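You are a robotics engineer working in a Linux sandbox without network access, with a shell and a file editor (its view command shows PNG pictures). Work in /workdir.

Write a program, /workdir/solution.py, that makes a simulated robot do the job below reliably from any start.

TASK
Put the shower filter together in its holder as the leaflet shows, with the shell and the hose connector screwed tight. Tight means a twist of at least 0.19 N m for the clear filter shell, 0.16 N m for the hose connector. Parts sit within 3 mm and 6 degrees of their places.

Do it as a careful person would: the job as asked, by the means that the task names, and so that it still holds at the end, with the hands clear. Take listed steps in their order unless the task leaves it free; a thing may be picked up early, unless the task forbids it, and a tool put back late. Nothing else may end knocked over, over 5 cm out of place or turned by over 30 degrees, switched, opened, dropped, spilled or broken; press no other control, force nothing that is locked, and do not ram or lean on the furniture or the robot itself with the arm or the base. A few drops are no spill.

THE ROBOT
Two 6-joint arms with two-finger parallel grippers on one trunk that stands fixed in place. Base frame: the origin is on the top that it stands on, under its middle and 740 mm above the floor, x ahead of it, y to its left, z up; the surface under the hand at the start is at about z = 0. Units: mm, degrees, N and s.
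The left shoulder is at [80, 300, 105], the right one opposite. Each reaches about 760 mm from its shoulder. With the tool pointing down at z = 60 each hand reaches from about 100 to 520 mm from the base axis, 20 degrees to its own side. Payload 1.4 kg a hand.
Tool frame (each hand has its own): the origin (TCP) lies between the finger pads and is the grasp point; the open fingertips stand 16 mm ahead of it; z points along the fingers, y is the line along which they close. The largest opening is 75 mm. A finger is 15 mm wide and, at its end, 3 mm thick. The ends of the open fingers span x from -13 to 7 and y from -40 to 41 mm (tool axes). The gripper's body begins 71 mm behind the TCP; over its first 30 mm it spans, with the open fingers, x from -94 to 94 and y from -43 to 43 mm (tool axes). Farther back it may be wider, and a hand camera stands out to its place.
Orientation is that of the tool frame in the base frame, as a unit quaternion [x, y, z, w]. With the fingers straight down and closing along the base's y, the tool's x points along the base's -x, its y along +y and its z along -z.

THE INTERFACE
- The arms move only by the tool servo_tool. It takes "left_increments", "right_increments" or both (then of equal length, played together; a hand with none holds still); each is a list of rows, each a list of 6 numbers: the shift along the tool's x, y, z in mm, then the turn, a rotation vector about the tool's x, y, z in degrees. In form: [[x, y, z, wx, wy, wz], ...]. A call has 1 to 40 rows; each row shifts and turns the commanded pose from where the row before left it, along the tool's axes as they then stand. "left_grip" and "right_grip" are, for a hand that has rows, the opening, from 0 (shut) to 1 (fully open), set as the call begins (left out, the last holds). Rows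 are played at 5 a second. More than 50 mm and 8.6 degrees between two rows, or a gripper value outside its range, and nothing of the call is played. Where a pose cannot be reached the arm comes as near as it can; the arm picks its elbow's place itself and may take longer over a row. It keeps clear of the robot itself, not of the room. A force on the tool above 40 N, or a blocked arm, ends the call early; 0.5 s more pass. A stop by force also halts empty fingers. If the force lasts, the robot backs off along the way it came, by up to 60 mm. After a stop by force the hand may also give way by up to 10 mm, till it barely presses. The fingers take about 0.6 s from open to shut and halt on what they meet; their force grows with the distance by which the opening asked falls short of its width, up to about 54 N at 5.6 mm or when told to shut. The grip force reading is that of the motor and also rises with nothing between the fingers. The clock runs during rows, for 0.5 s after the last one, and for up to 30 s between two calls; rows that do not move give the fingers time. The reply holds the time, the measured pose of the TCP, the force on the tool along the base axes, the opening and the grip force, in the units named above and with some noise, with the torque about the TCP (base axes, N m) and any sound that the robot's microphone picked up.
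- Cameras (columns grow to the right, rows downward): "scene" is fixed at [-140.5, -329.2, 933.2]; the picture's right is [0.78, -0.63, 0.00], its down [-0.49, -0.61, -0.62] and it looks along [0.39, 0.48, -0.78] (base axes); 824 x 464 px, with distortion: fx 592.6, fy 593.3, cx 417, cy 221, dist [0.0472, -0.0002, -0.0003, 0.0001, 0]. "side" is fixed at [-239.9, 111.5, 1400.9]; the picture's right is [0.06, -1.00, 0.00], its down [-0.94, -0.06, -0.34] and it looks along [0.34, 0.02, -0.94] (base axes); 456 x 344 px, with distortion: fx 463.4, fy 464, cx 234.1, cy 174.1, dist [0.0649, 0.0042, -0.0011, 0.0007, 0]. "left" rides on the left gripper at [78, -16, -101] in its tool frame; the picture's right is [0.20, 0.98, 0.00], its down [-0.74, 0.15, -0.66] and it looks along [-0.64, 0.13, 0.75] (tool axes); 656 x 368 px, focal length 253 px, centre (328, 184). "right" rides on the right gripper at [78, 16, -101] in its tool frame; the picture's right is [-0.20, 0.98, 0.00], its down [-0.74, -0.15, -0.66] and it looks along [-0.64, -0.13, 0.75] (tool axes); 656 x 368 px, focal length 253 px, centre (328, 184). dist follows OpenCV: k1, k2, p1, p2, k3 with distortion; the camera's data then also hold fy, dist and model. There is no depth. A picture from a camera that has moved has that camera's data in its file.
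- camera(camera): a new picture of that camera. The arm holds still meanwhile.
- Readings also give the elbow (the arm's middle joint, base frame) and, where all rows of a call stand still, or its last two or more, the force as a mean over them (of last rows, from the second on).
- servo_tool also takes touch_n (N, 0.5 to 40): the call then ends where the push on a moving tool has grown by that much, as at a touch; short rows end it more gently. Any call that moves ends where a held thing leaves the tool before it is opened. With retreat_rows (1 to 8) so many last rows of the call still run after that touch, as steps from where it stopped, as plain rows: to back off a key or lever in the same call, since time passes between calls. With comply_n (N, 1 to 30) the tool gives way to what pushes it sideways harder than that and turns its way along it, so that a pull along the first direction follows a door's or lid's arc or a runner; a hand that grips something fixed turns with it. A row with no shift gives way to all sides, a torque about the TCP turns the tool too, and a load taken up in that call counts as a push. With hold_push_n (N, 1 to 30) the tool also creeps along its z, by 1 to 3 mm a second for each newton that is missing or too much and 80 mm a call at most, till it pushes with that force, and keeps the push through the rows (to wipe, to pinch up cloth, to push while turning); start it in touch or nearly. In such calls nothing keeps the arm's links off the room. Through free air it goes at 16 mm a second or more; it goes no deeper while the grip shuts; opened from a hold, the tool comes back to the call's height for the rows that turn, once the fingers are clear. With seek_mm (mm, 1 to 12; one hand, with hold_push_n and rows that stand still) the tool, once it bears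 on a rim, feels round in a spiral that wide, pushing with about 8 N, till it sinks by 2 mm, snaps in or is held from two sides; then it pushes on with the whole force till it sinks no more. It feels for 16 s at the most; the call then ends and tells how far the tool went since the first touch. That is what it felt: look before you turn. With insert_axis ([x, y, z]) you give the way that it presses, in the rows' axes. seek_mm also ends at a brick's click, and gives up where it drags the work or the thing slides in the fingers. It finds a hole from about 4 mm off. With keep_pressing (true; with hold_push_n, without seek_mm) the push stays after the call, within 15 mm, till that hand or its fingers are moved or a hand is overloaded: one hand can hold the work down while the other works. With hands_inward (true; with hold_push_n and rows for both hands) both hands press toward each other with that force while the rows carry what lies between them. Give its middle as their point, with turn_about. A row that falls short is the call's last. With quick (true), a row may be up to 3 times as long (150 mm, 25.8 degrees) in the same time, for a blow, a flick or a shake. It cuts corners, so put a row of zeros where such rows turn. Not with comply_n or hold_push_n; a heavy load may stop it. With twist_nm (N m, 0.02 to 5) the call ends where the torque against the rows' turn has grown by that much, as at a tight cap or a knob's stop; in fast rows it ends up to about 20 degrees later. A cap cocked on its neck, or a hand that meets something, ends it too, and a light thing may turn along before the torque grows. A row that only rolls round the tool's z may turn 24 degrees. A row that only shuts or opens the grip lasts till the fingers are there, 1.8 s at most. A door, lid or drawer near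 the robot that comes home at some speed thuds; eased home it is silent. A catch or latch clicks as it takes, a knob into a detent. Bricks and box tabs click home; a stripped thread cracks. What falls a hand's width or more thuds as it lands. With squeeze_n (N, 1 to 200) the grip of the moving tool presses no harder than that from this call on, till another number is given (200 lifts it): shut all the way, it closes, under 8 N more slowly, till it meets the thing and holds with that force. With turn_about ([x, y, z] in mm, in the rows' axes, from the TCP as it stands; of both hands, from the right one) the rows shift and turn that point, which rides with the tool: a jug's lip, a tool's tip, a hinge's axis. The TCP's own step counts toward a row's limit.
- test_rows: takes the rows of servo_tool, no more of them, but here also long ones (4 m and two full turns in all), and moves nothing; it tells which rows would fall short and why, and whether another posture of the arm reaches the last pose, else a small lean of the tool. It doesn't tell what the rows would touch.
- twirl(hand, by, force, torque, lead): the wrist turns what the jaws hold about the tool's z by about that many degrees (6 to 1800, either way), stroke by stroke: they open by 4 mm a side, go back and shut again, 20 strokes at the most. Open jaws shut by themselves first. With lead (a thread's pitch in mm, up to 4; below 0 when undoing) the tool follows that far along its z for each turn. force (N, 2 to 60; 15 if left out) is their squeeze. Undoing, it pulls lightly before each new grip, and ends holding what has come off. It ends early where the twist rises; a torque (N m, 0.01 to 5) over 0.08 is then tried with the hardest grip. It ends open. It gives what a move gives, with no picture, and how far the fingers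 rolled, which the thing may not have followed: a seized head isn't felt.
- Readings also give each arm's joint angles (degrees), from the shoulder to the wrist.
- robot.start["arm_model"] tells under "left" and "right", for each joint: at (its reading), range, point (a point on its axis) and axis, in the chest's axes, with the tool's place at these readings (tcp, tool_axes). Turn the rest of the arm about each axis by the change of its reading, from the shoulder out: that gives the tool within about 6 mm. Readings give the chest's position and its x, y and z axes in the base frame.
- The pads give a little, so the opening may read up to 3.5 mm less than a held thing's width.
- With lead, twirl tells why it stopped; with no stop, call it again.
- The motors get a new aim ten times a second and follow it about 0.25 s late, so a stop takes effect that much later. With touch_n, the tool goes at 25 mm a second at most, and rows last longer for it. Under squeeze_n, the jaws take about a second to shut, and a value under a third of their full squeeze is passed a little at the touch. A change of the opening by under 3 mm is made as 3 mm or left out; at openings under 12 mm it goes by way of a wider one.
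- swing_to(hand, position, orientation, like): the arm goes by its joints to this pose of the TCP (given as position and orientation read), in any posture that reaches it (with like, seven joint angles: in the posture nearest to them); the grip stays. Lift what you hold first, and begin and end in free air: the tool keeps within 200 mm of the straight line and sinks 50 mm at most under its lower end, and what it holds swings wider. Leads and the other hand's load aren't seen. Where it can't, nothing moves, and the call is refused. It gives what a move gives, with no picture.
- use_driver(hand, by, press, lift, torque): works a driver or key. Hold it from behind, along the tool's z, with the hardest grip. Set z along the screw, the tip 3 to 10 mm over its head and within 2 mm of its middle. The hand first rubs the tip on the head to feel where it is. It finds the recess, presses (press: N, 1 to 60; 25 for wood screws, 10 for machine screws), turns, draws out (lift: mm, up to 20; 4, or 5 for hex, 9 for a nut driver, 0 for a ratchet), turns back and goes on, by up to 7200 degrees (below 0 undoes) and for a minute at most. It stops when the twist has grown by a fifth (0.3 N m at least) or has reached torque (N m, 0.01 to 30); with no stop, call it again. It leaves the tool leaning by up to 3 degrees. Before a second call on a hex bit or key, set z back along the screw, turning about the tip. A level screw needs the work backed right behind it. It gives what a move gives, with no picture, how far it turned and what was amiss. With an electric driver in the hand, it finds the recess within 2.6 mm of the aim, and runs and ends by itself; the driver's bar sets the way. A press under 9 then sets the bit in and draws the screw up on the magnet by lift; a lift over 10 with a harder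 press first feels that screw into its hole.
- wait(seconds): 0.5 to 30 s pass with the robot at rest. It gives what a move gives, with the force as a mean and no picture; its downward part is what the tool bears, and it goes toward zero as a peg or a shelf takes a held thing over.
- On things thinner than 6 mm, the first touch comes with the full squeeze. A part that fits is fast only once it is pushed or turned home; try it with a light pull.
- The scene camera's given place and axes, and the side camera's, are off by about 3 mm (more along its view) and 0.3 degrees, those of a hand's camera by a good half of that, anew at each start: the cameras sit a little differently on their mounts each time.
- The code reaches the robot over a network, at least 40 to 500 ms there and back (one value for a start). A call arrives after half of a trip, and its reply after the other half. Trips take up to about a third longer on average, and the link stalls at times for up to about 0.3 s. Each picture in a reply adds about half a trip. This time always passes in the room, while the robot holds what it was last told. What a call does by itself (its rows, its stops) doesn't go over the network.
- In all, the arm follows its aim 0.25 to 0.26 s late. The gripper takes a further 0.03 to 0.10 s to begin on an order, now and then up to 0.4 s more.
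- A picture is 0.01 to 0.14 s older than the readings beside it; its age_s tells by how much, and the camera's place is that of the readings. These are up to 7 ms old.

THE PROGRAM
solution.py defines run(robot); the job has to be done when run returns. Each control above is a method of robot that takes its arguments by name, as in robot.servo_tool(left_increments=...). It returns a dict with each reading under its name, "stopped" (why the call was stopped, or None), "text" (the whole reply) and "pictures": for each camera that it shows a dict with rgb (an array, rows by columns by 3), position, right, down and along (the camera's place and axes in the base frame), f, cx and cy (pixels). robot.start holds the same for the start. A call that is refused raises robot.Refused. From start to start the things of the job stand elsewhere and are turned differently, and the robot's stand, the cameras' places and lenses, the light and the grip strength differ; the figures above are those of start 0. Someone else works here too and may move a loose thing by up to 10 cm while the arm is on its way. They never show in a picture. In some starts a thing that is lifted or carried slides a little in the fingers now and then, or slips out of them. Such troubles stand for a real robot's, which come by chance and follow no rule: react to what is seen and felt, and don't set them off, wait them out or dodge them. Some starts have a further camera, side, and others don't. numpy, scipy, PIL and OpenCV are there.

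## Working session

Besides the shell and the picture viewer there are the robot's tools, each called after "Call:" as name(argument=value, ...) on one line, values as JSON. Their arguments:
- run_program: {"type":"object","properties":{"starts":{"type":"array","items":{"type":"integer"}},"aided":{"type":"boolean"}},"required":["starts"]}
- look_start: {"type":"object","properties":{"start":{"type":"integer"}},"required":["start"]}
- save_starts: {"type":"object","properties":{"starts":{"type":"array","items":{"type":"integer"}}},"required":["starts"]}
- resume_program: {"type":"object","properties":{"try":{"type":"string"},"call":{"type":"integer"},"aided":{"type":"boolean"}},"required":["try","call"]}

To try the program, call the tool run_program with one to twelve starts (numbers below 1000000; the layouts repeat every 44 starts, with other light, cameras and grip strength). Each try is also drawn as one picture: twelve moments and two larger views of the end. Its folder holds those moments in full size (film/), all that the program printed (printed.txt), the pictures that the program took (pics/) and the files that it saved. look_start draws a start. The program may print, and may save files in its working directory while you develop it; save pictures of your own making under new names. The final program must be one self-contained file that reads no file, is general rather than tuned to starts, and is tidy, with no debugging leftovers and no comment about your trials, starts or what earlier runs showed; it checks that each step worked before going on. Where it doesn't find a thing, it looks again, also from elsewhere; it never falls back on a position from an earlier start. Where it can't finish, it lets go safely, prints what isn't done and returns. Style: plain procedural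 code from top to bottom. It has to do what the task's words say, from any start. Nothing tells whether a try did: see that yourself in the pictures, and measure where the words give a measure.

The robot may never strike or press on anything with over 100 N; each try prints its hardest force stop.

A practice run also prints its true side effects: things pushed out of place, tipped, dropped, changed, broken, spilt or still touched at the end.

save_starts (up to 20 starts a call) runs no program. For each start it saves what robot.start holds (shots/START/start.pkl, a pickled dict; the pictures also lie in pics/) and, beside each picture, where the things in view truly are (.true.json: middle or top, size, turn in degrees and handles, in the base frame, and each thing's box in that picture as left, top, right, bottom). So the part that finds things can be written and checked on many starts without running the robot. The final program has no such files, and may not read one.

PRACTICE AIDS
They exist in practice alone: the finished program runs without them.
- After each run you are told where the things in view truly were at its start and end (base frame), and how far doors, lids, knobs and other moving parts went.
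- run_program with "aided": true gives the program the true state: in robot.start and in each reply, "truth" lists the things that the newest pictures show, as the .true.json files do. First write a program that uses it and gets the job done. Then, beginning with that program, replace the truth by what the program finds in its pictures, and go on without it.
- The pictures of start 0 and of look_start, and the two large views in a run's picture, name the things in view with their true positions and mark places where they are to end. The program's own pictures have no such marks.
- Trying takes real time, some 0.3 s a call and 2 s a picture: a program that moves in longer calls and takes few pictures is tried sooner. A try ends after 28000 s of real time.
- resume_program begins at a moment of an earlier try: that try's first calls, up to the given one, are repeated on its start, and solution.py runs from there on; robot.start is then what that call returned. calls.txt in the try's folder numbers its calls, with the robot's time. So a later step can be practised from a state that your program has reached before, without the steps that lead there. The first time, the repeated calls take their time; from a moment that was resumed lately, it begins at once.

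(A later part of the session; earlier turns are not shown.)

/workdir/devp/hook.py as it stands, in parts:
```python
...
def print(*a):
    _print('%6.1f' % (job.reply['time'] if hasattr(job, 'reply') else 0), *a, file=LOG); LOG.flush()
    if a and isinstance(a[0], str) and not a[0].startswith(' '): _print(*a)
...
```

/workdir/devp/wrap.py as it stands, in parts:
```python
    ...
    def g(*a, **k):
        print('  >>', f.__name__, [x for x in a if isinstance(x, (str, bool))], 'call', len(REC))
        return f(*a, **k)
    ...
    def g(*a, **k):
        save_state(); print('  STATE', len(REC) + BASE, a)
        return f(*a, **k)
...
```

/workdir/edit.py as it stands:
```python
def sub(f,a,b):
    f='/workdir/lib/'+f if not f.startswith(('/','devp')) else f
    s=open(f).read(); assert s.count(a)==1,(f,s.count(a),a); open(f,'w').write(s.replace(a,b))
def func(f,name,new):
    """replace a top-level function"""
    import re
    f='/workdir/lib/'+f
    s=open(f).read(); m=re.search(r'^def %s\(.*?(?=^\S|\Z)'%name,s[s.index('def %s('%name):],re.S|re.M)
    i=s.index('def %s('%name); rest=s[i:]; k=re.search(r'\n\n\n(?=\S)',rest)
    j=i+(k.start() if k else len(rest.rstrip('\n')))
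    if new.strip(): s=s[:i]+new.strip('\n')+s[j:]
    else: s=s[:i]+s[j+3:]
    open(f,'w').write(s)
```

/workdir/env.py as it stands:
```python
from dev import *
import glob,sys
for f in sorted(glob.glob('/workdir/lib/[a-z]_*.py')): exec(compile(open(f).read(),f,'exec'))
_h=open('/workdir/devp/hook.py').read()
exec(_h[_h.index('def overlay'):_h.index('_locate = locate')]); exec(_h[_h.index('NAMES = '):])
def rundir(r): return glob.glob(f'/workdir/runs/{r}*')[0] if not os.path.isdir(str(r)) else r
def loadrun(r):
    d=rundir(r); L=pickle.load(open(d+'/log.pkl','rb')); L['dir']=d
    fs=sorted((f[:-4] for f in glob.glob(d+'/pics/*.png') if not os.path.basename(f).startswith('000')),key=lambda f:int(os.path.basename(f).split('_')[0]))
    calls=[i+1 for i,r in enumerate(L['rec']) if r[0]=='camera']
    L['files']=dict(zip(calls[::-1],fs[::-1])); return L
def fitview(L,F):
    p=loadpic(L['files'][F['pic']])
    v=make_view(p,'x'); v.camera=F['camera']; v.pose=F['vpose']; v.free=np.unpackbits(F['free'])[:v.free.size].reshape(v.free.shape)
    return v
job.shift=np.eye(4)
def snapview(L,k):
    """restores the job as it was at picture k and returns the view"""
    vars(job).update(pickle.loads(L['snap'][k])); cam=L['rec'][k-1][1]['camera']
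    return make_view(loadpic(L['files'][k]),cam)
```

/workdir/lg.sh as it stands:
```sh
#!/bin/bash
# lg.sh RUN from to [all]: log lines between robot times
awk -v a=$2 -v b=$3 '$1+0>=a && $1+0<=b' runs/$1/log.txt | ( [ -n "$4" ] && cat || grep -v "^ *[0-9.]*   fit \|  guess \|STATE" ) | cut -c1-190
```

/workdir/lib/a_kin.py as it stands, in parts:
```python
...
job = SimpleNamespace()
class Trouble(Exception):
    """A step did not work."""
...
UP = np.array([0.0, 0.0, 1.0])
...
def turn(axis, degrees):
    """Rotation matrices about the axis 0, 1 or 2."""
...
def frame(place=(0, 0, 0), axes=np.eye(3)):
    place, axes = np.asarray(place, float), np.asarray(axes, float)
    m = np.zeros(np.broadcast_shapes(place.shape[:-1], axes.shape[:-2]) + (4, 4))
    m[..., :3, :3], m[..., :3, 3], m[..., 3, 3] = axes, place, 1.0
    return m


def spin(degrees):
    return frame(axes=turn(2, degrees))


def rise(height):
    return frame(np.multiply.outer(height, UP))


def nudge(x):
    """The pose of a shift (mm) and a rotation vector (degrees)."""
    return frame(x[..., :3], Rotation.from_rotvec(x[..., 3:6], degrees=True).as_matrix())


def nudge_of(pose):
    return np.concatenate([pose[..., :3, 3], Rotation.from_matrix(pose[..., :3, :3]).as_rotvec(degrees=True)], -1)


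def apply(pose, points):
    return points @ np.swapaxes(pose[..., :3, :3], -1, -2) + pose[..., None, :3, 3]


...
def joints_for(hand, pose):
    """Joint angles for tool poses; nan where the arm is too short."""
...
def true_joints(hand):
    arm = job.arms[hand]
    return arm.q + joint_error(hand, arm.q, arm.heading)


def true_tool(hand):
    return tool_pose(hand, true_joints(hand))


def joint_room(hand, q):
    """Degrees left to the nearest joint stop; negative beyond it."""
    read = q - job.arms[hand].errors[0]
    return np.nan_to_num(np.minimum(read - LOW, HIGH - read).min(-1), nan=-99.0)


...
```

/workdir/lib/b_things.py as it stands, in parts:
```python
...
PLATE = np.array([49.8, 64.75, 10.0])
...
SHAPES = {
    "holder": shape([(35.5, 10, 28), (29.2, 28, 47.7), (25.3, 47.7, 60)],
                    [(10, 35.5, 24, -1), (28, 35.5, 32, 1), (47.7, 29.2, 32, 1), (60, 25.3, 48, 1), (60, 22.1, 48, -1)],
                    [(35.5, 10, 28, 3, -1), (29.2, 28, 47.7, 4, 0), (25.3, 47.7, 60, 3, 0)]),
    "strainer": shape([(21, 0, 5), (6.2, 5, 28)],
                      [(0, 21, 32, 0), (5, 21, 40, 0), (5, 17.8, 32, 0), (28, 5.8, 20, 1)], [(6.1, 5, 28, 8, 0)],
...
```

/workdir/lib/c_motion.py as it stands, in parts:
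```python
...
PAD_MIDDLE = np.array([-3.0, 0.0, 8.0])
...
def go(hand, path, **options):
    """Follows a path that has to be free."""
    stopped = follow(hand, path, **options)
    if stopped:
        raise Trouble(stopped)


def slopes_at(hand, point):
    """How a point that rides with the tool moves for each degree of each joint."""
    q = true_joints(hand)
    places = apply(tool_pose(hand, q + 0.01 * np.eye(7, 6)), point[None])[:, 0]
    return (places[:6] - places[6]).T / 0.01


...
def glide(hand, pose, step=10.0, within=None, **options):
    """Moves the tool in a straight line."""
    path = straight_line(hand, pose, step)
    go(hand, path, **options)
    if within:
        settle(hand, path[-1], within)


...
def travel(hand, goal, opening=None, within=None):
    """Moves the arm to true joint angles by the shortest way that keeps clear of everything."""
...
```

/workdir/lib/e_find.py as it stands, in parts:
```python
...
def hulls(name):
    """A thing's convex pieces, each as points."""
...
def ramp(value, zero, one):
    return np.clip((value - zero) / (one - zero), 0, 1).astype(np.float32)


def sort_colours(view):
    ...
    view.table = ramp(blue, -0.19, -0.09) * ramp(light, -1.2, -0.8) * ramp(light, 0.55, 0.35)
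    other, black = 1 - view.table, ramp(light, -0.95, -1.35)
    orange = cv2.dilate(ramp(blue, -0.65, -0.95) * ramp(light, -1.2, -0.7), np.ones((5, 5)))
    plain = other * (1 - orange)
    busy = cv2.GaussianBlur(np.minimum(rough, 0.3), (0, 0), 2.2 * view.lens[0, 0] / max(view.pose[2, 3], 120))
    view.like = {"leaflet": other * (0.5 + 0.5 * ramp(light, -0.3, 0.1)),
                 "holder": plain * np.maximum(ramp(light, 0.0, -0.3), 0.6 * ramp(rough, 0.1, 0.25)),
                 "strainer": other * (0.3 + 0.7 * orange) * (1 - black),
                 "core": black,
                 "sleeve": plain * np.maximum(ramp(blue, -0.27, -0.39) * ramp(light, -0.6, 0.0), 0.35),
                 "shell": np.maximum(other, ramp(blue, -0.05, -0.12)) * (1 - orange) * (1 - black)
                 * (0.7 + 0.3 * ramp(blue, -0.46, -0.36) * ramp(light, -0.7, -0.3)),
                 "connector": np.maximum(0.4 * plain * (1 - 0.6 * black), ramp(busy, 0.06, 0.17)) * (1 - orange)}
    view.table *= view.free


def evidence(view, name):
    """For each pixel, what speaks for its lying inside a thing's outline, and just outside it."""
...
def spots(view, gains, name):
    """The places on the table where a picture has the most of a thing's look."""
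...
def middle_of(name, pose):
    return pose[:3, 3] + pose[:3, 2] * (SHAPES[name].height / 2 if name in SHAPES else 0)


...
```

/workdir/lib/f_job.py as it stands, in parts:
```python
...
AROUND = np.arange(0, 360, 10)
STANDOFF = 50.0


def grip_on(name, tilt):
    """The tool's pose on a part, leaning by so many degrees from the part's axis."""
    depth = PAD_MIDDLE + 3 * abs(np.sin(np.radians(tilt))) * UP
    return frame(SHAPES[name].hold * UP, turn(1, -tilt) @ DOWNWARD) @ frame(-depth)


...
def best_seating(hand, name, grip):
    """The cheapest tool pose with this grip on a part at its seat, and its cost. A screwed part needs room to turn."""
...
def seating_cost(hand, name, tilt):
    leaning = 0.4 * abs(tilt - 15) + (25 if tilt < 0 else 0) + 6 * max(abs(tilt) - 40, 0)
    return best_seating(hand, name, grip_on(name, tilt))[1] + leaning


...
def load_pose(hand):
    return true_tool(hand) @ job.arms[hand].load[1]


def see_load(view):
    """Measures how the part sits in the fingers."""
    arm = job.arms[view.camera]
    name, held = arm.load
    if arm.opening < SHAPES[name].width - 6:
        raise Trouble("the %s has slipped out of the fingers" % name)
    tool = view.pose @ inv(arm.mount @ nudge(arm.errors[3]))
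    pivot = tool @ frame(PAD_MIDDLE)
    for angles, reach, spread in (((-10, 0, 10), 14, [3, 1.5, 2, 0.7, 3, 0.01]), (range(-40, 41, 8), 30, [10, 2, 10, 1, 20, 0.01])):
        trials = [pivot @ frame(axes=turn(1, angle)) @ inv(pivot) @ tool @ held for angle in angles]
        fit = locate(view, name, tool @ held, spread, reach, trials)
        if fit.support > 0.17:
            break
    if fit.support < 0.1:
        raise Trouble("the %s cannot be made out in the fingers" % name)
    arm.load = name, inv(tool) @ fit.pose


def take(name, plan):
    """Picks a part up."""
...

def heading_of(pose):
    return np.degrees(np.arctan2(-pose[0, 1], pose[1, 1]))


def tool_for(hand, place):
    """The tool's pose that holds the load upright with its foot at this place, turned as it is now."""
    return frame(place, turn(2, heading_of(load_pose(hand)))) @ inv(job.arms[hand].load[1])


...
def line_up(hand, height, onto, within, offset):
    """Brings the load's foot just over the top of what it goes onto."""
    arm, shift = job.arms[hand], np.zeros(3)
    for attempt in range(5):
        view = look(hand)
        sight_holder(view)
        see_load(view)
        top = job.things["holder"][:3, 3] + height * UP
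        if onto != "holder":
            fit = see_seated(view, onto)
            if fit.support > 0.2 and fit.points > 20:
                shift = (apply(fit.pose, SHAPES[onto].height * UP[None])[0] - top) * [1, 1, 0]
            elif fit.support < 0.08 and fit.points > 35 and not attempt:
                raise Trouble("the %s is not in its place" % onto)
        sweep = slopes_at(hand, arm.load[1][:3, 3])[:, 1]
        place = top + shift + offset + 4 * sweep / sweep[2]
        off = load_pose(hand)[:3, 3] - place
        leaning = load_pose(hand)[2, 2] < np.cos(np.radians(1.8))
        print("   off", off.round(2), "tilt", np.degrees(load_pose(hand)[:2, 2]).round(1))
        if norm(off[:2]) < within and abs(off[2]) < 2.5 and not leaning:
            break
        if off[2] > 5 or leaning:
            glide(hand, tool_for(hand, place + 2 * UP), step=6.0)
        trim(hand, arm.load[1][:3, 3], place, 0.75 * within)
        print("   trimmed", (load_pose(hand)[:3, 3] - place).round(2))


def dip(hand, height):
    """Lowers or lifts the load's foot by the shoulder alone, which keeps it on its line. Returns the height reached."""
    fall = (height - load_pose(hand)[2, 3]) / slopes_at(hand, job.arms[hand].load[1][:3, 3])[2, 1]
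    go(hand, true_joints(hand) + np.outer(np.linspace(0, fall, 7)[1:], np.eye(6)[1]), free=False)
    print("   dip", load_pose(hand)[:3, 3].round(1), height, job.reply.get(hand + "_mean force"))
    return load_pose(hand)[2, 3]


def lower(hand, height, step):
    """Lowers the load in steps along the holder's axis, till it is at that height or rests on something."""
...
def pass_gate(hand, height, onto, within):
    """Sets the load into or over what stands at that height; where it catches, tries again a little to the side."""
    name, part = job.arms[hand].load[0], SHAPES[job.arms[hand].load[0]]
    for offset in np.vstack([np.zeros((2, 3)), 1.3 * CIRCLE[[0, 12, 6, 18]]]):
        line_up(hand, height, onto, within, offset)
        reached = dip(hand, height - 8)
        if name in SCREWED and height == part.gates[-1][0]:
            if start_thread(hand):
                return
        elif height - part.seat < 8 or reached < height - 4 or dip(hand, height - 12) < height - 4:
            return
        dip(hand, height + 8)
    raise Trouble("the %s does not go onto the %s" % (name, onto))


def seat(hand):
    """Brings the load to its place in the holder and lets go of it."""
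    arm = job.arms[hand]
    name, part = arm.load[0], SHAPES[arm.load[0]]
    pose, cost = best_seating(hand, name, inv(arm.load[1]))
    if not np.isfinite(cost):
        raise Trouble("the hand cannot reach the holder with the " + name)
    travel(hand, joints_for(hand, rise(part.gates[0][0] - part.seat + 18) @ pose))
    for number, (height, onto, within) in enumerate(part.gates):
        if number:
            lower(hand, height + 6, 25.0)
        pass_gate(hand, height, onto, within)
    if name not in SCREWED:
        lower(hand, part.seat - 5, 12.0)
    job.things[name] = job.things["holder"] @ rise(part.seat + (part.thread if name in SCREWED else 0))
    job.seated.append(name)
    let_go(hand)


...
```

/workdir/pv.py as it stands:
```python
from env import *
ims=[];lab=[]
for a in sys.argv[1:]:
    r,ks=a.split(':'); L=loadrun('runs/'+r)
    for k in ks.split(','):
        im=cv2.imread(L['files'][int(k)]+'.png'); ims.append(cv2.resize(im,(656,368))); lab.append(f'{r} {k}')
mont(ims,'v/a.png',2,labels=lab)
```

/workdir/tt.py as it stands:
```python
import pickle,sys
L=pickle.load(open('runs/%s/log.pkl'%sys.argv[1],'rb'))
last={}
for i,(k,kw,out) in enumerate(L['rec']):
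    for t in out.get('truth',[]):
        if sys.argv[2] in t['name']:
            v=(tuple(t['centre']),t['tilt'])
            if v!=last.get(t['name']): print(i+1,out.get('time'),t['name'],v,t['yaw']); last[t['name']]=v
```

View /workdir/v/a.png

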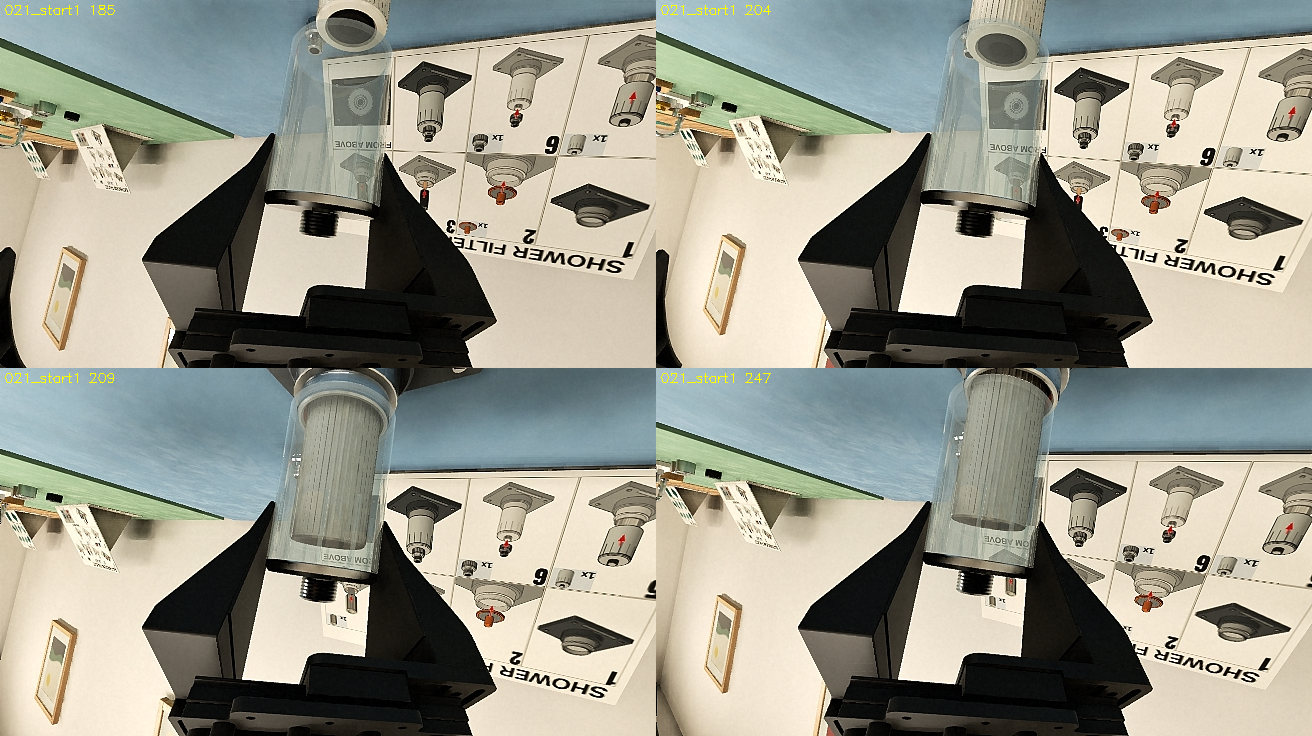

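```bash
cd /workdir && python3 pv.py 021_start9:84,90 021_start1:166,171; ./lg.sh 021_start4 0 2000 | grep -v "see_part\|detect\|inspect\|tight\|stroke\|review\|trimmed\|let_go" | cut -c1-100 | awk '{printf "%s; ", $0} END {print ""}' | sed 's/  */ /g'
```

```text
 8.7 >> learn_arm ['right'] call 4; 35.5 >> learn_arm ['left'] call 12; 108.9 plan shell right -60 False 59 lying; 108.9 >> take ['shell'] call 34; 115.0 Trouble: the shell is no longer where it was; 115.0 >> recover [] call 37; 122.9 plan connector right 15 False 105 upright; 122.9 >> take ['connector'] call 41; 146.6 >> put_down ['right'] call 53; 160.2 dip [ 396.3 -251.5 -4. ] -7.0 [-1.59, -0.15, 2.25]; 177.5 plan strainer left 10 True 38 upright; 177.5 >> take ['strainer'] call 62; 200.0 >> seat ['left'] call 75; 211.9 off [-1.96 -1.22 14.02] tilt [-0.1 0.7]; 222.8 off [-0.32 -0.07 1.18] tilt [-0.1 -0.2]; 225.9 dip [304.5 -7.7 54.9] 52.0 [-0.77, 0.49, 0.06]; 227.8 low [-1.1 0.7 5.1] 45.0 [1.15, -2.52, 2.54]; 236.9 plan core left 15 True 1 upright; 236.9 >> take ['core'] call 92; 254.7 >> seat ['left'] call 103; 259.7 off [ 3.1 -2.64 12.92] tilt [-0.1 0.3]; 268.3 off [ 0.35 0.36 -0.59] tilt [ 0.4 -0.4]; 271.3 dip [305.9 -5.9 74.8] 70.0 [-0.98, 1.89, 1.05]; 273.8 dip [306. -5.9 74.6] 66.0 [-1.1, 1.84, 3.15]; 276.4 dip [306.9 -6.2 84.8] 86.0 [0.85, -0.89, -0.78]; 276.4 off [0.23 1.73 2.94] tilt [-0.2 0.4]; 293.7 off [-1.33 1.81 -0.88] tilt [ 0.8 -0.3]; 310.5 off [-0.45 -0.36 -0.04] tilt [0.4 0. ]; 313.5 dip [306.8 -8.6 70.9] 70.0 [-0.77, 1.61, -0.22]; 315.4 low [ 0.7 -1.5 -0.4] 60.4 [2.24, -2.44, 0.88]; 317.3 low [ 0.5 -0.8 2.6] 50.0 [1.6, -2.23, 1.96]; 332.0 plan sleeve left 20 True 3 upright; 332.0 >> take ['sleeve'] call 141; 355.9 >> seat ['left'] call 155; 362.2 off [-1.45 -3.54 11.13] tilt [ 0.9 -0.5];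 377.2 off [ 1.02 -0.06 0.45] tilt [ 0.8 -0.4]; 379.9 off [ 0.02 -0.56 0.25] tilt [ 1.2 -0.2]; 382.9 dip [308. -9.1 121.7] 122.0 [-0.99, 0.98, -0.47]; 385.2 low [ 0.1 -0.3 0.8] 103.1 [1.8, -2.19, 1.09]; 387.6 low [0.7 0.2 1.2] 84.6 [1.5, -2.23, 1.14]; 389.9 low [ 1.4 -0.6 0.9] 66.0 [1.16, -1.09, 1.04]; 389.9 off [1.43 0.52 3.98] tilt [-0.9 0.5]; 392.5 off [ 0.62 0.58 -1.08] tilt [-0.4 0. ]; 395.5 dip [307.4 -8.1 52.7] 52.0 [-0.48, 0.86, -0.22]; 397.0 low [-0.1 -0.3 3.3] 50.0 [1.5, -2.09, 1.49]; 417.4 plan shell right -60 False 152 lying; 417.4 >> take ['shell'] call 183; 451.8 >> put_down ['right'] call 201; 477.1 dip [ 294.8 -403.8 -1.4] -7.0 [-0.95, 0.92, 3.53]; 487.2 >> find ['shell'] call 211; 507.7 plan shell right 25 True 6 upright; 507.7 >> take ['shell'] call 220; 531.2 >> seat ['right'] call 233; 540.2 off [-2.78 -0.78 10.48] tilt [0.4 0.4]; 550.8 off [-0.84 -1.08 0.88] tilt [0.1 0.3]; 553.8 dip [305.5 -9.5 120.1] 122.0 [-0.56, -0.87, -0.62]; 556.1 low [-2.5 -0.7 -3.7] 102.1 [1.51, 1.85, 0.5]; 558.2 low [-1.6 -0.9 -2.8] 84.0 [1.16, 2.32, 0.21]; 560.3 low [ 0.3 -2. -3.8] 66.0 [1.56, 1.57, 0.43]; 560.3 off [-0.09 -1.72 -1.65] tilt [1.2 1.2]; 567.2 off [0.88 0.06 1.28] tilt [0.5 0.7]; 569.9 off [-0.57 -0.6 0.5 ] tilt [1. 0.7]; 572.5 off [0.25 0.54 0.95] tilt [0.7 0.5]; 575.7 dip [307.7 -6.6 59.3] 52.0 [-2.18, -2.74, 4.7]; 579.8 started [313.2 -4.3 61.1] [-0.01, -0.01, 0.06]; 582.3 dip [312.6 -2.8 69.9] 72.11446904066494 [0.57, 1.17, -0.4]; 588.9 dip [307.5 -8. 68.2] 68.0 [-0.31, -0.44, -0.86]; 588.9 off [-0.51 -1.67 4.44] tilt [0.8 0.9]; 600.0 off [ 0.51 -0.16 1.18] tilt [0.9 1.6]; 619.0 off [-0.79 -0.37 1.06] tilt [0.1 0.2]; 621.6 off [-0.46 -0.98 1.26] tilt [0. 0.5]; 628.5 off [ 0.26 0.01 -0.95] tilt [0. 0.5]; 631.5 dip [306.1 -8.2 59. ] 52.0 [-1.43, -2.36, 3.81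]; 635.7 started [304.4 -7.7 58.1] [-0.34, 0.38, 0.08]; 638.2 dip [303.9 -7.5 59.4] 69.08804297894777 [2.61, 2.59, -6.19]; 642.2 >> screw ['shell'] call 287; 668.4 REPLY 299 stopped in row 32 (right hand): the torque grew by the amount asked; the commande; 726.6 REPLY 329 stopped in row 31 (right hand): the torque grew by the amount asked; the commande; 856.8 REPLY 374 stopped in row 5 (right hand): the torque grew by the amount asked; the commanded; 892.9 plan connector right 20 True 47 upright; 892.9 >> take ['connector'] call 394; 920.7 >> seat ['right'] call 409; 927.5 off [ 0.89 -1.63 16.4 ] tilt [-0.6 0. ]; 946.1 off [0.13 0.75 1.64] tilt [-0.2 -0.5]; 963.4 off [1.33 0.97 1.16] tilt [-0.5 -0.4]; 978.6 off [-0.73 2.03 -0.41] tilt [ 0.4 -0.3]; 985.5 off [ 1.81 -0.61 -1.02] tilt [-0.2 0.7]; 997.0 dip [307.6 -10.7 148.7] 143.0 [-1.13, -0.96, 2.48]; 1001.1 started [307.7 -8.7 145.4] [-0.26, 0.05, 0.04]; 1003.6 dip [306.7 -8.5 146.4] 156.44877845851676 [2.9, 3.22, -3.67]; 1007.6 >> screw ['connector'] call 451; 1203.0 REPLY 508 stopped in row 16 (right hand): the torque grew by the amount asked; the commande; 1245.3 errors {'left': array([ 1.5, 0.3, 0.4, 0.8, -0.8, 2.3]), 'right': array([-0. , -1. , 1; 
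```

View /workdir/v/a.png

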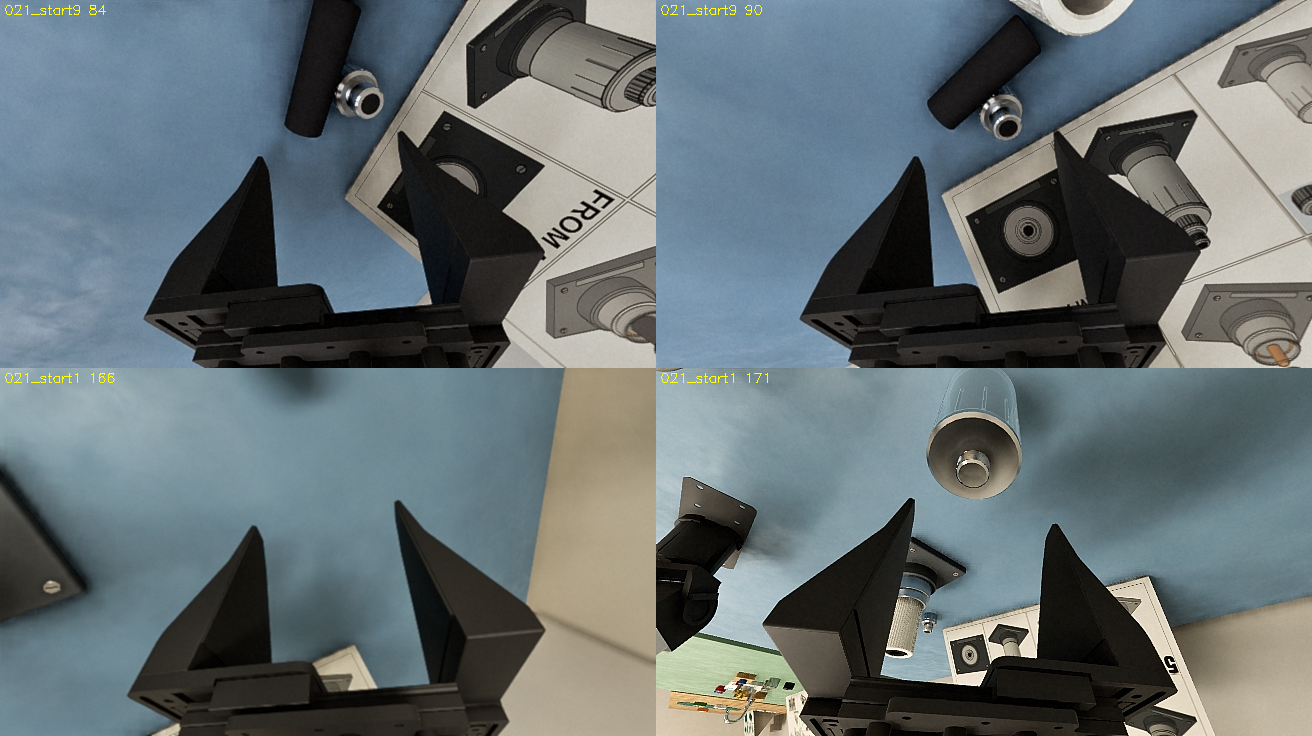

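```bash
cd /workdir && cat > mk.py <<'E'
from env import *
name=sys.argv[1]; rows=[]
for a in sys.argv[2:]:
    r,ks=a.split(':'); L=loadrun('runs/'+r)
    for k in map(int,ks.split(',')):
        v=snapview(L,k); g=evidence(v,name)
        cm=lambda a:cv2.applyColorMap((255*np.clip(a,0,1)).astype(np.uint8),cv2.COLORMAP_JET)
        im=v.rgb[...,::-1].copy(); im[v.robot>0,2]=200; im[v.beyond,1]=150
        rows.append(cv2.resize(np.hstack([im,cm(v.like[name]),cm(g[...,0]/2+.5)]),(1320,247)))
        print(k,[s.round() for s in spots(v,g,name)][:4])
cv2.imwrite('v/a.png',np.vstack(rows))
E
python3 mk.py core 021_start9:84,90; cp v/a.png v/b.png; python3 mk.py shell 021_start1:171 021_start4:37; python3 -c "
import cv2,numpy as np
cv2.imwrite('v/a.png',np.vstack([cv2.imread('v/b.png'),cv2.imread('v/a.png')]))"; ./lg.sh 021_start4 95 125 all | grep shell; python3 tt.py 021_start4 shell | head -5
```

```text
84 [array([388., -45.,   0.]), array([378.,  12.,   0.]), array([368., -40.,   0.]), array([382.,  -1.,   0.])]
90 [array([389., -45.,   0.]), array([370., -46.,   0.]), array([381.,   9.,   0.]), array([385.,  -7.,   0.])]
171 [array([227.,  64.,   0.]), array([  27., -175.,    0.]), array([ 133., -478.,    0.]), array([183.,  60.,   0.])]
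37 [array([434., -34.,   0.])]
 100.2   STATE 32 ('shell', False)
 100.2   >> inspect ['shell', 'right'] call 32
 108.9   detect shell pic 34 ['right'] 0.64 (array([448., -41.,  30.]), array([-0.9,  0.4,  0. ])) [([433.0, -39.0, 29.0], 90)]
 108.9   fit 68 pic 34 right fit_on_table shell sup 0.18 173 [ 0.2  2.4  6.4 -0.1 -0.2 -0. ] at [488.4 -60.   27.2]
 108.9   fit 69 pic 34 right fit_on_table shell sup 0.07 162 [-5.  -0.4  0.3 -0.2  0.2 -0. ] at [424.1 -29.    0.3]
 108.9   fit 70 pic 34 right fit_on_table shell sup 0.20 173 [ 1.7 -1.4  7.4 -4.6 -0.2 -0. ] at [484.9 -58.2  27.9]
 108.9   fit 71 pic 34 right fit_on_table shell sup 0.16 126 [ 2.4 -2.9 -9.  -3.2  0.  -0. ] at [409.8 -21.5  27.2]
 108.9  plan shell right -60 False 59 lying
 108.9   >> take ['shell'] call 34
 115.0   fit 72 pic 37 right fit_on_table shell sup 0.13 169 [-4.5  3.6  2.1  0.  -0.1 -0. ] at [526.  -77.7  22.6]
 115.0   fit 73 pic 37 right fit_on_table shell sup 0.23 168 [ 0.8 -0.3  3.7 -0.1 -0.1 -0. ] at [484.9 -58.6  28. ]
 115.0    see_part shell 0.2 0.23
 115.0 Trouble: the shell is no longer where it was
1 4.4 clear filter shell ((433.0, -39.0, 29.0), 90) -27.0
199 450.0 clear filter shell ((433.0, -40.0, 29.0), 90) -117.0
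200 451.8 clear filter shell ((432.0, -41.0, 46.0), 90) 5.0
202 461.8 clear filter shell ((307.0, -198.0, 241.0), 95) -144.0
203 470.5 clear filter shell ((305.0, -393.0, 85.0), 9) 75.0
```

View /workdir/v/a.png

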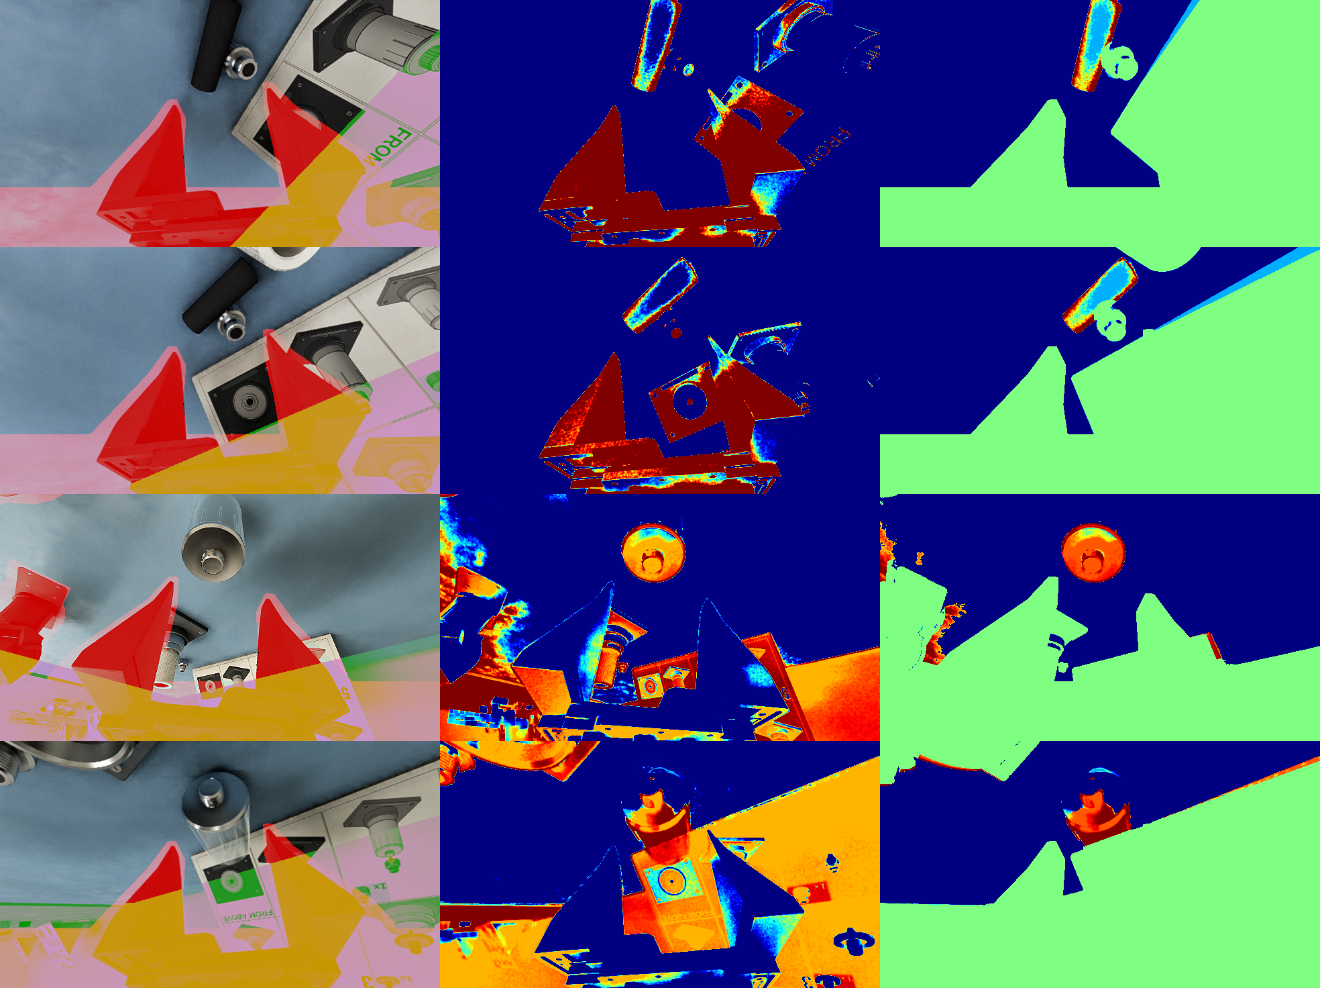

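```bash
cd /workdir && cp -r lib lib_021 && python3 - <<'E'
from edit import *
sub('e_find.py','''"core": black,''','''"core": np.maximum(black, other * ramp(light, -0.6, -0.9)),''')
func('f_job.py','see_load','''
def see_load(view):
    """Measures how the part sits in the fingers, where it may have slid or turned."""
    arm = job.arms[view.camera]
    name, held = arm.load
    if arm.opening < EMPTY:
        raise Trouble("the %s has slipped out of the fingers" % name)
    tool = view.pose @ inv(arm.mount @ nudge(arm.errors[3]))
    fits = []
    for angles, slides, spread in (((-10, 0, 10), [0], [3, 1.5, 2, 0.7, 3, 0.01]),
                                   (range(-30, 31, 10), range(-10, 41, 5), [8, 1.5, 25, 0.7, 15, 0.01])):
        trials = [tool @ frame(PAD_MIDDLE, turn(1, angle)) @ frame(-PAD_MIDDLE) @ held @ rise(-slide)
                  for angle in angles for slide in slides]
        fits.append(locate(view, name, tool @ held, spread, 12, trials))
    fit = fits[int(fits[1].support > 1.2 * fits[0].support)]
    if fit.support < 0.1:
        raise Trouble("the %s cannot be made out in the fingers" % name)
    arm.load = name, inv(tool) @ fit.pose
''')
sub('f_job.py','''STANDOFF = 50.0
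''','''STANDOFF = 50.0
EMPTY = 6.0
''')
sub('f_job.py',"if arm.opening < SHAPES[name].width - 6:\n                arm.load = None","if arm.opening < EMPTY:\n                arm.load = None")
E
cat > sl.py <<'E'
from env import *
import time
_l=locate; got=[]
def locate(*a,**k):
    f=_l(*a,**k); got.append((f,a[2])); return f
for r in sys.argv[1:]:
    L=loadrun('runs/'+r); out=[]
    for k in sorted({F['pic'] for F in L['fits'] if F['caller']=='see_load'}):
        v=snapview(L,k); got.clear(); t=time.time(); n=job.arms[v.camera].load[0]
        try: see_load(v)
        except Trouble as e: out.append(f'{k} {e}'); continue
        (a,e),(b,_)=got; d=nudge_of(inv(a.pose)@b.pose)
        if b.support>1.1*a.support: out.append(f'{k} {n} {a.support:.2f} {b.support:.2f} {d.round()}')
    print(r,'%.2fs'%(time.time()-t),' | '.join(out),flush=True)
E
OMP_NUM_THREADS=1 python3 sl.py 021_start5 021_start13 021_start4 019_start7 & OMP_NUM_THREADS=1 python3 sl.py 021_start1 021_start6 021_start9; wait
```

```text
Traceback (most recent call last):
  File "/workdir/sl.py", line 12, in <module>
    (a,e),(b,_)=got; d=nudge_of(inv(a.pose)@b.pose)
    ^^^^^^^^^^^
ValueError: not enough values to unpack (expected 2, got 0)
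Traceback (most recent call last):
  File "/workdir/sl.py", line 12, in <module>
    (a,e),(b,_)=got; d=nudge_of(inv(a.pose)@b.pose)
    ^^^^^^^^^^^
ValueError: not enough values to unpack (expected 2, got 0)
```

```bash
cd /workdir && sed -i 's/^for r in sys.argv/import env; env.locate=locate\nfor r in sys.argv/' sl.py
OMP_NUM_THREADS=1 python3 sl.py 021_start5 021_start13 021_start4 019_start7 & OMP_NUM_THREADS=1 python3 sl.py 021_start1 021_start6 021_start9; wait
```

```text
021_start5 0.23s 140 sleeve 0.14 0.34 [  2.   0. -28.   1.  -2.   0.] | 147 sleeve 0.21 0.37 [  3.   0. -14.   0.  -3.   0.] | 149 sleeve 0.23 0.36 [  3.   0. -14.   0.  -3.   0.] | 151 sleeve 0.23 0.36 [  1.   0. -15.   0.  -1.  -0.] | 156 sleeve 0.24 0.45 [  1.   0. -14.   0.  -1.   0.] | 166 sleeve 0.21 0.35 [  1.   1. -14.  -0.   5.  -0.] | 176 sleeve 0.22 0.50 [-10.   1. -14.   1.   9.   0.] | 186 sleeve 0.21 0.48 [-10.   1. -14.   1.   9.   0.] | 196 sleeve 0.22 0.48 [ -9.   1. -14.   1.   9.   0.]
021_start13 0.24s 127 sleeve 0.31 0.40 [-3.  0.  4.  0.  1. -0.] | 134 sleeve 0.31 0.40 [-3. -0.  4.  1. -0.  0.] | 138 sleeve 0.31 0.40 [-2. -0.  4.  1. -0. -0.]
021_start4 0.30s 
021_start1 0.28s 185 shell 0.25 0.29 [ 3. -0. -1. -0. -4.  0.] | 261 shell 0.27 0.30 [ 4. -0.  0. -0. -2. -0.] | 348 shell 0.26 0.29 [ 4.  0.  0. -0. -2. -0.] | 378 shell 0.32 0.37 [-1.  0. -0.  0.  0. -0.] | 522 shell 0.26 0.32 [ 6. -1.  1. -0. -3. -0.]
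019_start7 0.43s 
021_start6 0.25s 158 sleeve 0.30 0.33 [ 0. -0. -0.  0. -0. -0.] | 185 shell 0.17 0.25 [-8. -1.  5. -0.  8. -0.] | 204 shell 0.19 0.31 [-3.  0.  2. -0.  2. -0.]
021_start9 0.21s 
```

```bash
cd /workdir && python3 - <<'E'
from edit import *
sub('f_job.py','fits[1].support > 1.2 * fits[0].support','fits[1].support > 1.08 * fits[0].support')
func('c_motion.py','trim','''
def aside(hand, point, place):
    """The way from a point that rides with the tool to a place, and its slopes: z counts along the shoulder's sweep."""
    slopes, shear = slopes_at(hand, point), np.eye(3)
    shear[:2, 2] = -slopes[:2, 1] / slopes[2, 1]
    return shear @ (place - apply(true_tool(hand), point[None])[0]), shear @ slopes


def trim(hand, point, place, within, deep=1.5):
    """Brings a point that rides with the tool to a place: sideways by the wrist, up and down by the shoulder.

    A joint that is to move only a little takes a run-up, for from rest it would stick or jump.
    """
    limit = norm(aside(hand, point, place)[0][:2]) + 5
    for _ in range(8):
        error, slopes = aside(hand, point, place)
        if norm(error[:2]) < within and abs(error[2]) < deep or norm(error[:2]) > limit:
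            break
        step = np.zeros(6)
        step[3:5] = np.linalg.lstsq(np.vstack([slopes[:2, 3:5], 0.2 * np.eye(2)]), np.r_[error[:2], 0, 0], rcond=None)[0]
        step = np.where(np.abs(step) * norm(slopes[:2], axis=0) < 0.5 * within, 0, step.clip(-2.5, 2.5))
        left = error[2] - slopes[2] @ step
        step[1] = np.clip(left / slopes[2, 1], -2.5, 2.5) if abs(left) > 0.9 * deep else 0
        run_up = np.where(np.abs(step) < 0.6, -0.7 * np.sign(step), 0)
        run_up[1] = min(step[1], 0) - 0.6 if step[1] and step[1] < 0.6 else 0
        go(hand, true_joints(hand) + ([run_up] * 3 + [step] if run_up.any() else [step]))
''')
sub('f_job.py','''        place = top + shift + offset + 4 * sweep / sweep[2]
        off = load_pose(hand)[:3, 3] - place
''','''        place = top + shift + offset + HOVER * sweep / sweep[2]
        off = -aside(hand, arm.load[1][:3, 3], place)[0]
''')
sub('f_job.py','''abs(off[2]) < 2.5 and not leaning''','''abs(off[2]) < 4 and not leaning''')
sub('f_job.py','''        if off[2] > 5 or leaning:
            glide(hand, tool_for(hand, place + 2 * UP), step=6.0)
        trim(hand, arm.load[1][:3, 3], place, 0.75 * within)
        print("   trimmed", (load_pose(hand)[:3, 3] - place).round(2))''','''        if off[2] > 7 or leaning:
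            glide(hand, tool_for(hand, place + 2 * UP), step=6.0)
        trim(hand, arm.load[1][:3, 3], place, 0.75 * within, 3.0)
        print("   trimmed", -aside(hand, arm.load[1][:3, 3], place)[0].round(2))''')
sub('f_job.py','''def heading_of(pose):''','''HOVER = 7.0


def heading_of(pose):''')
sub('f_job.py','''    travel(hand, joints_for(hand, rise(part.gates[0][0] - part.seat + 18) @ pose))
''','''    above = joints_for(hand, rise(part.gates[0][0] - part.seat + np.array([42, 34, 26, 18])) @ pose)
    travel(hand, above[(joint_room(hand, above) > 2).argmax()])
''')
sub('f_job.py','lower(hand, height + 6, 25.0)','lower(hand, height + HOVER + 3, 25.0)')
sub('f_job.py','        dip(hand, height + 8)\n','        dip(hand, height + HOVER + 2)\n')
sub('f_job.py','''(25 if tilt < 0 else 0) + 6 * max(abs(tilt) - 40, 0)
    return best_seating(hand, name, grip_on(name, tilt))[1] + leaning''','''(25 if tilt < 0 else 0) + 4 * max(abs(tilt) - 25, 0)
    pose, cost = best_seating(hand, name, grip_on(name, tilt))
    return cost + leaning + np.fmax(joints_for(hand, pose)[1] - 35, 0)''')
E
cat > lf.py <<'E'
from env import *
import time
def fit_leaning(view, name, pose):
    middle, points = frame(middle_of(name, pose)), np.vstack(hulls(name))
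    leans = [spin(way) @ frame(axes=turn(0, lean)) @ spin(-way) for way in range(0, 360, 45) for lean in (12, 28)]
    trials = [middle @ lean @ inv(middle) @ pose for lean in leans]
    trials = [rise(-apply(trial, points)[:, 2].min()) @ trial for trial in trials] + [rise(PLATE[2]) @ pose]
    return locate(view, name, pose, [20, 20, 20, 20, 20, 0.01], 22, trials)
for r in sys.argv[1:]:
    L=loadrun('runs/'+r); out=[]
    ks=[(int(l.split()[4]),l.split()[2]) for l in open(L['dir']+'/log.txt') if ' detect ' in l and ("['left']" in l or "['right']" in l)]
    for k,n in ks:
        v=snapview(L,k)
        F=[F for F in L['fits'] if F['pic']==k and F['name']==n]
        if not F: continue
        F=max(F,key=lambda F:F['support']); t=time.time()
        b=fit_leaning(v,n,F['pose']); low=apply(b.pose,np.vstack(hulls(n)))[:,2].min()
        if b.support>1.15*F['support']: out.append(f"{k} {n} {F['support']:.2f} {b.support:.2f} tilt {np.degrees(np.arccos(b.pose[2,2])):.0f} low {low:.0f}")
    print(r,len(ks),'%.2fs'%(time.time()-t),' | '.join(out),flush=True)
E
OMP_NUM_THREADS=1 python3 lf.py 021_start5 021_start13 021_start4 019_start7 & OMP_NUM_THREADS=1 python3 lf.py 021_start1 021_start6 021_start9; wait
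```

```text
021_start1 13 0.12s 30 sleeve 0.34 0.39 tilt 2 low -2 | 410 shell 0.28 0.33 tilt 11 low -6
021_start5 39 0.22s 25 core 0.45 0.62 tilt 2 low 1 | 86 core 0.47 0.59 tilt 2 low 1 | 235 strainer 0.12 0.16 tilt 122 low 2 | 284 strainer 0.12 0.15 tilt 127 low 3
021_start6 11 0.12s 30 shell 0.31 0.36 tilt 91 low -5
021_start13 11 0.11s 38 shell 0.19 0.25 tilt 119 low -1 | 151 shell 0.16 0.19 tilt 102 low -4 | 158 shell 0.19 0.24 tilt 78 low -4
021_start9 11 0.10s 33 connector 0.43 0.54 tilt 2 low -6 | 64 core 0.56 0.66 tilt 2 low 1
021_start4 16 0.12s 28 connector 0.41 0.50 tilt 2 low -6
019_start7 12 0.12s 24 shell 0.17 0.21 tilt 89 low -5
```

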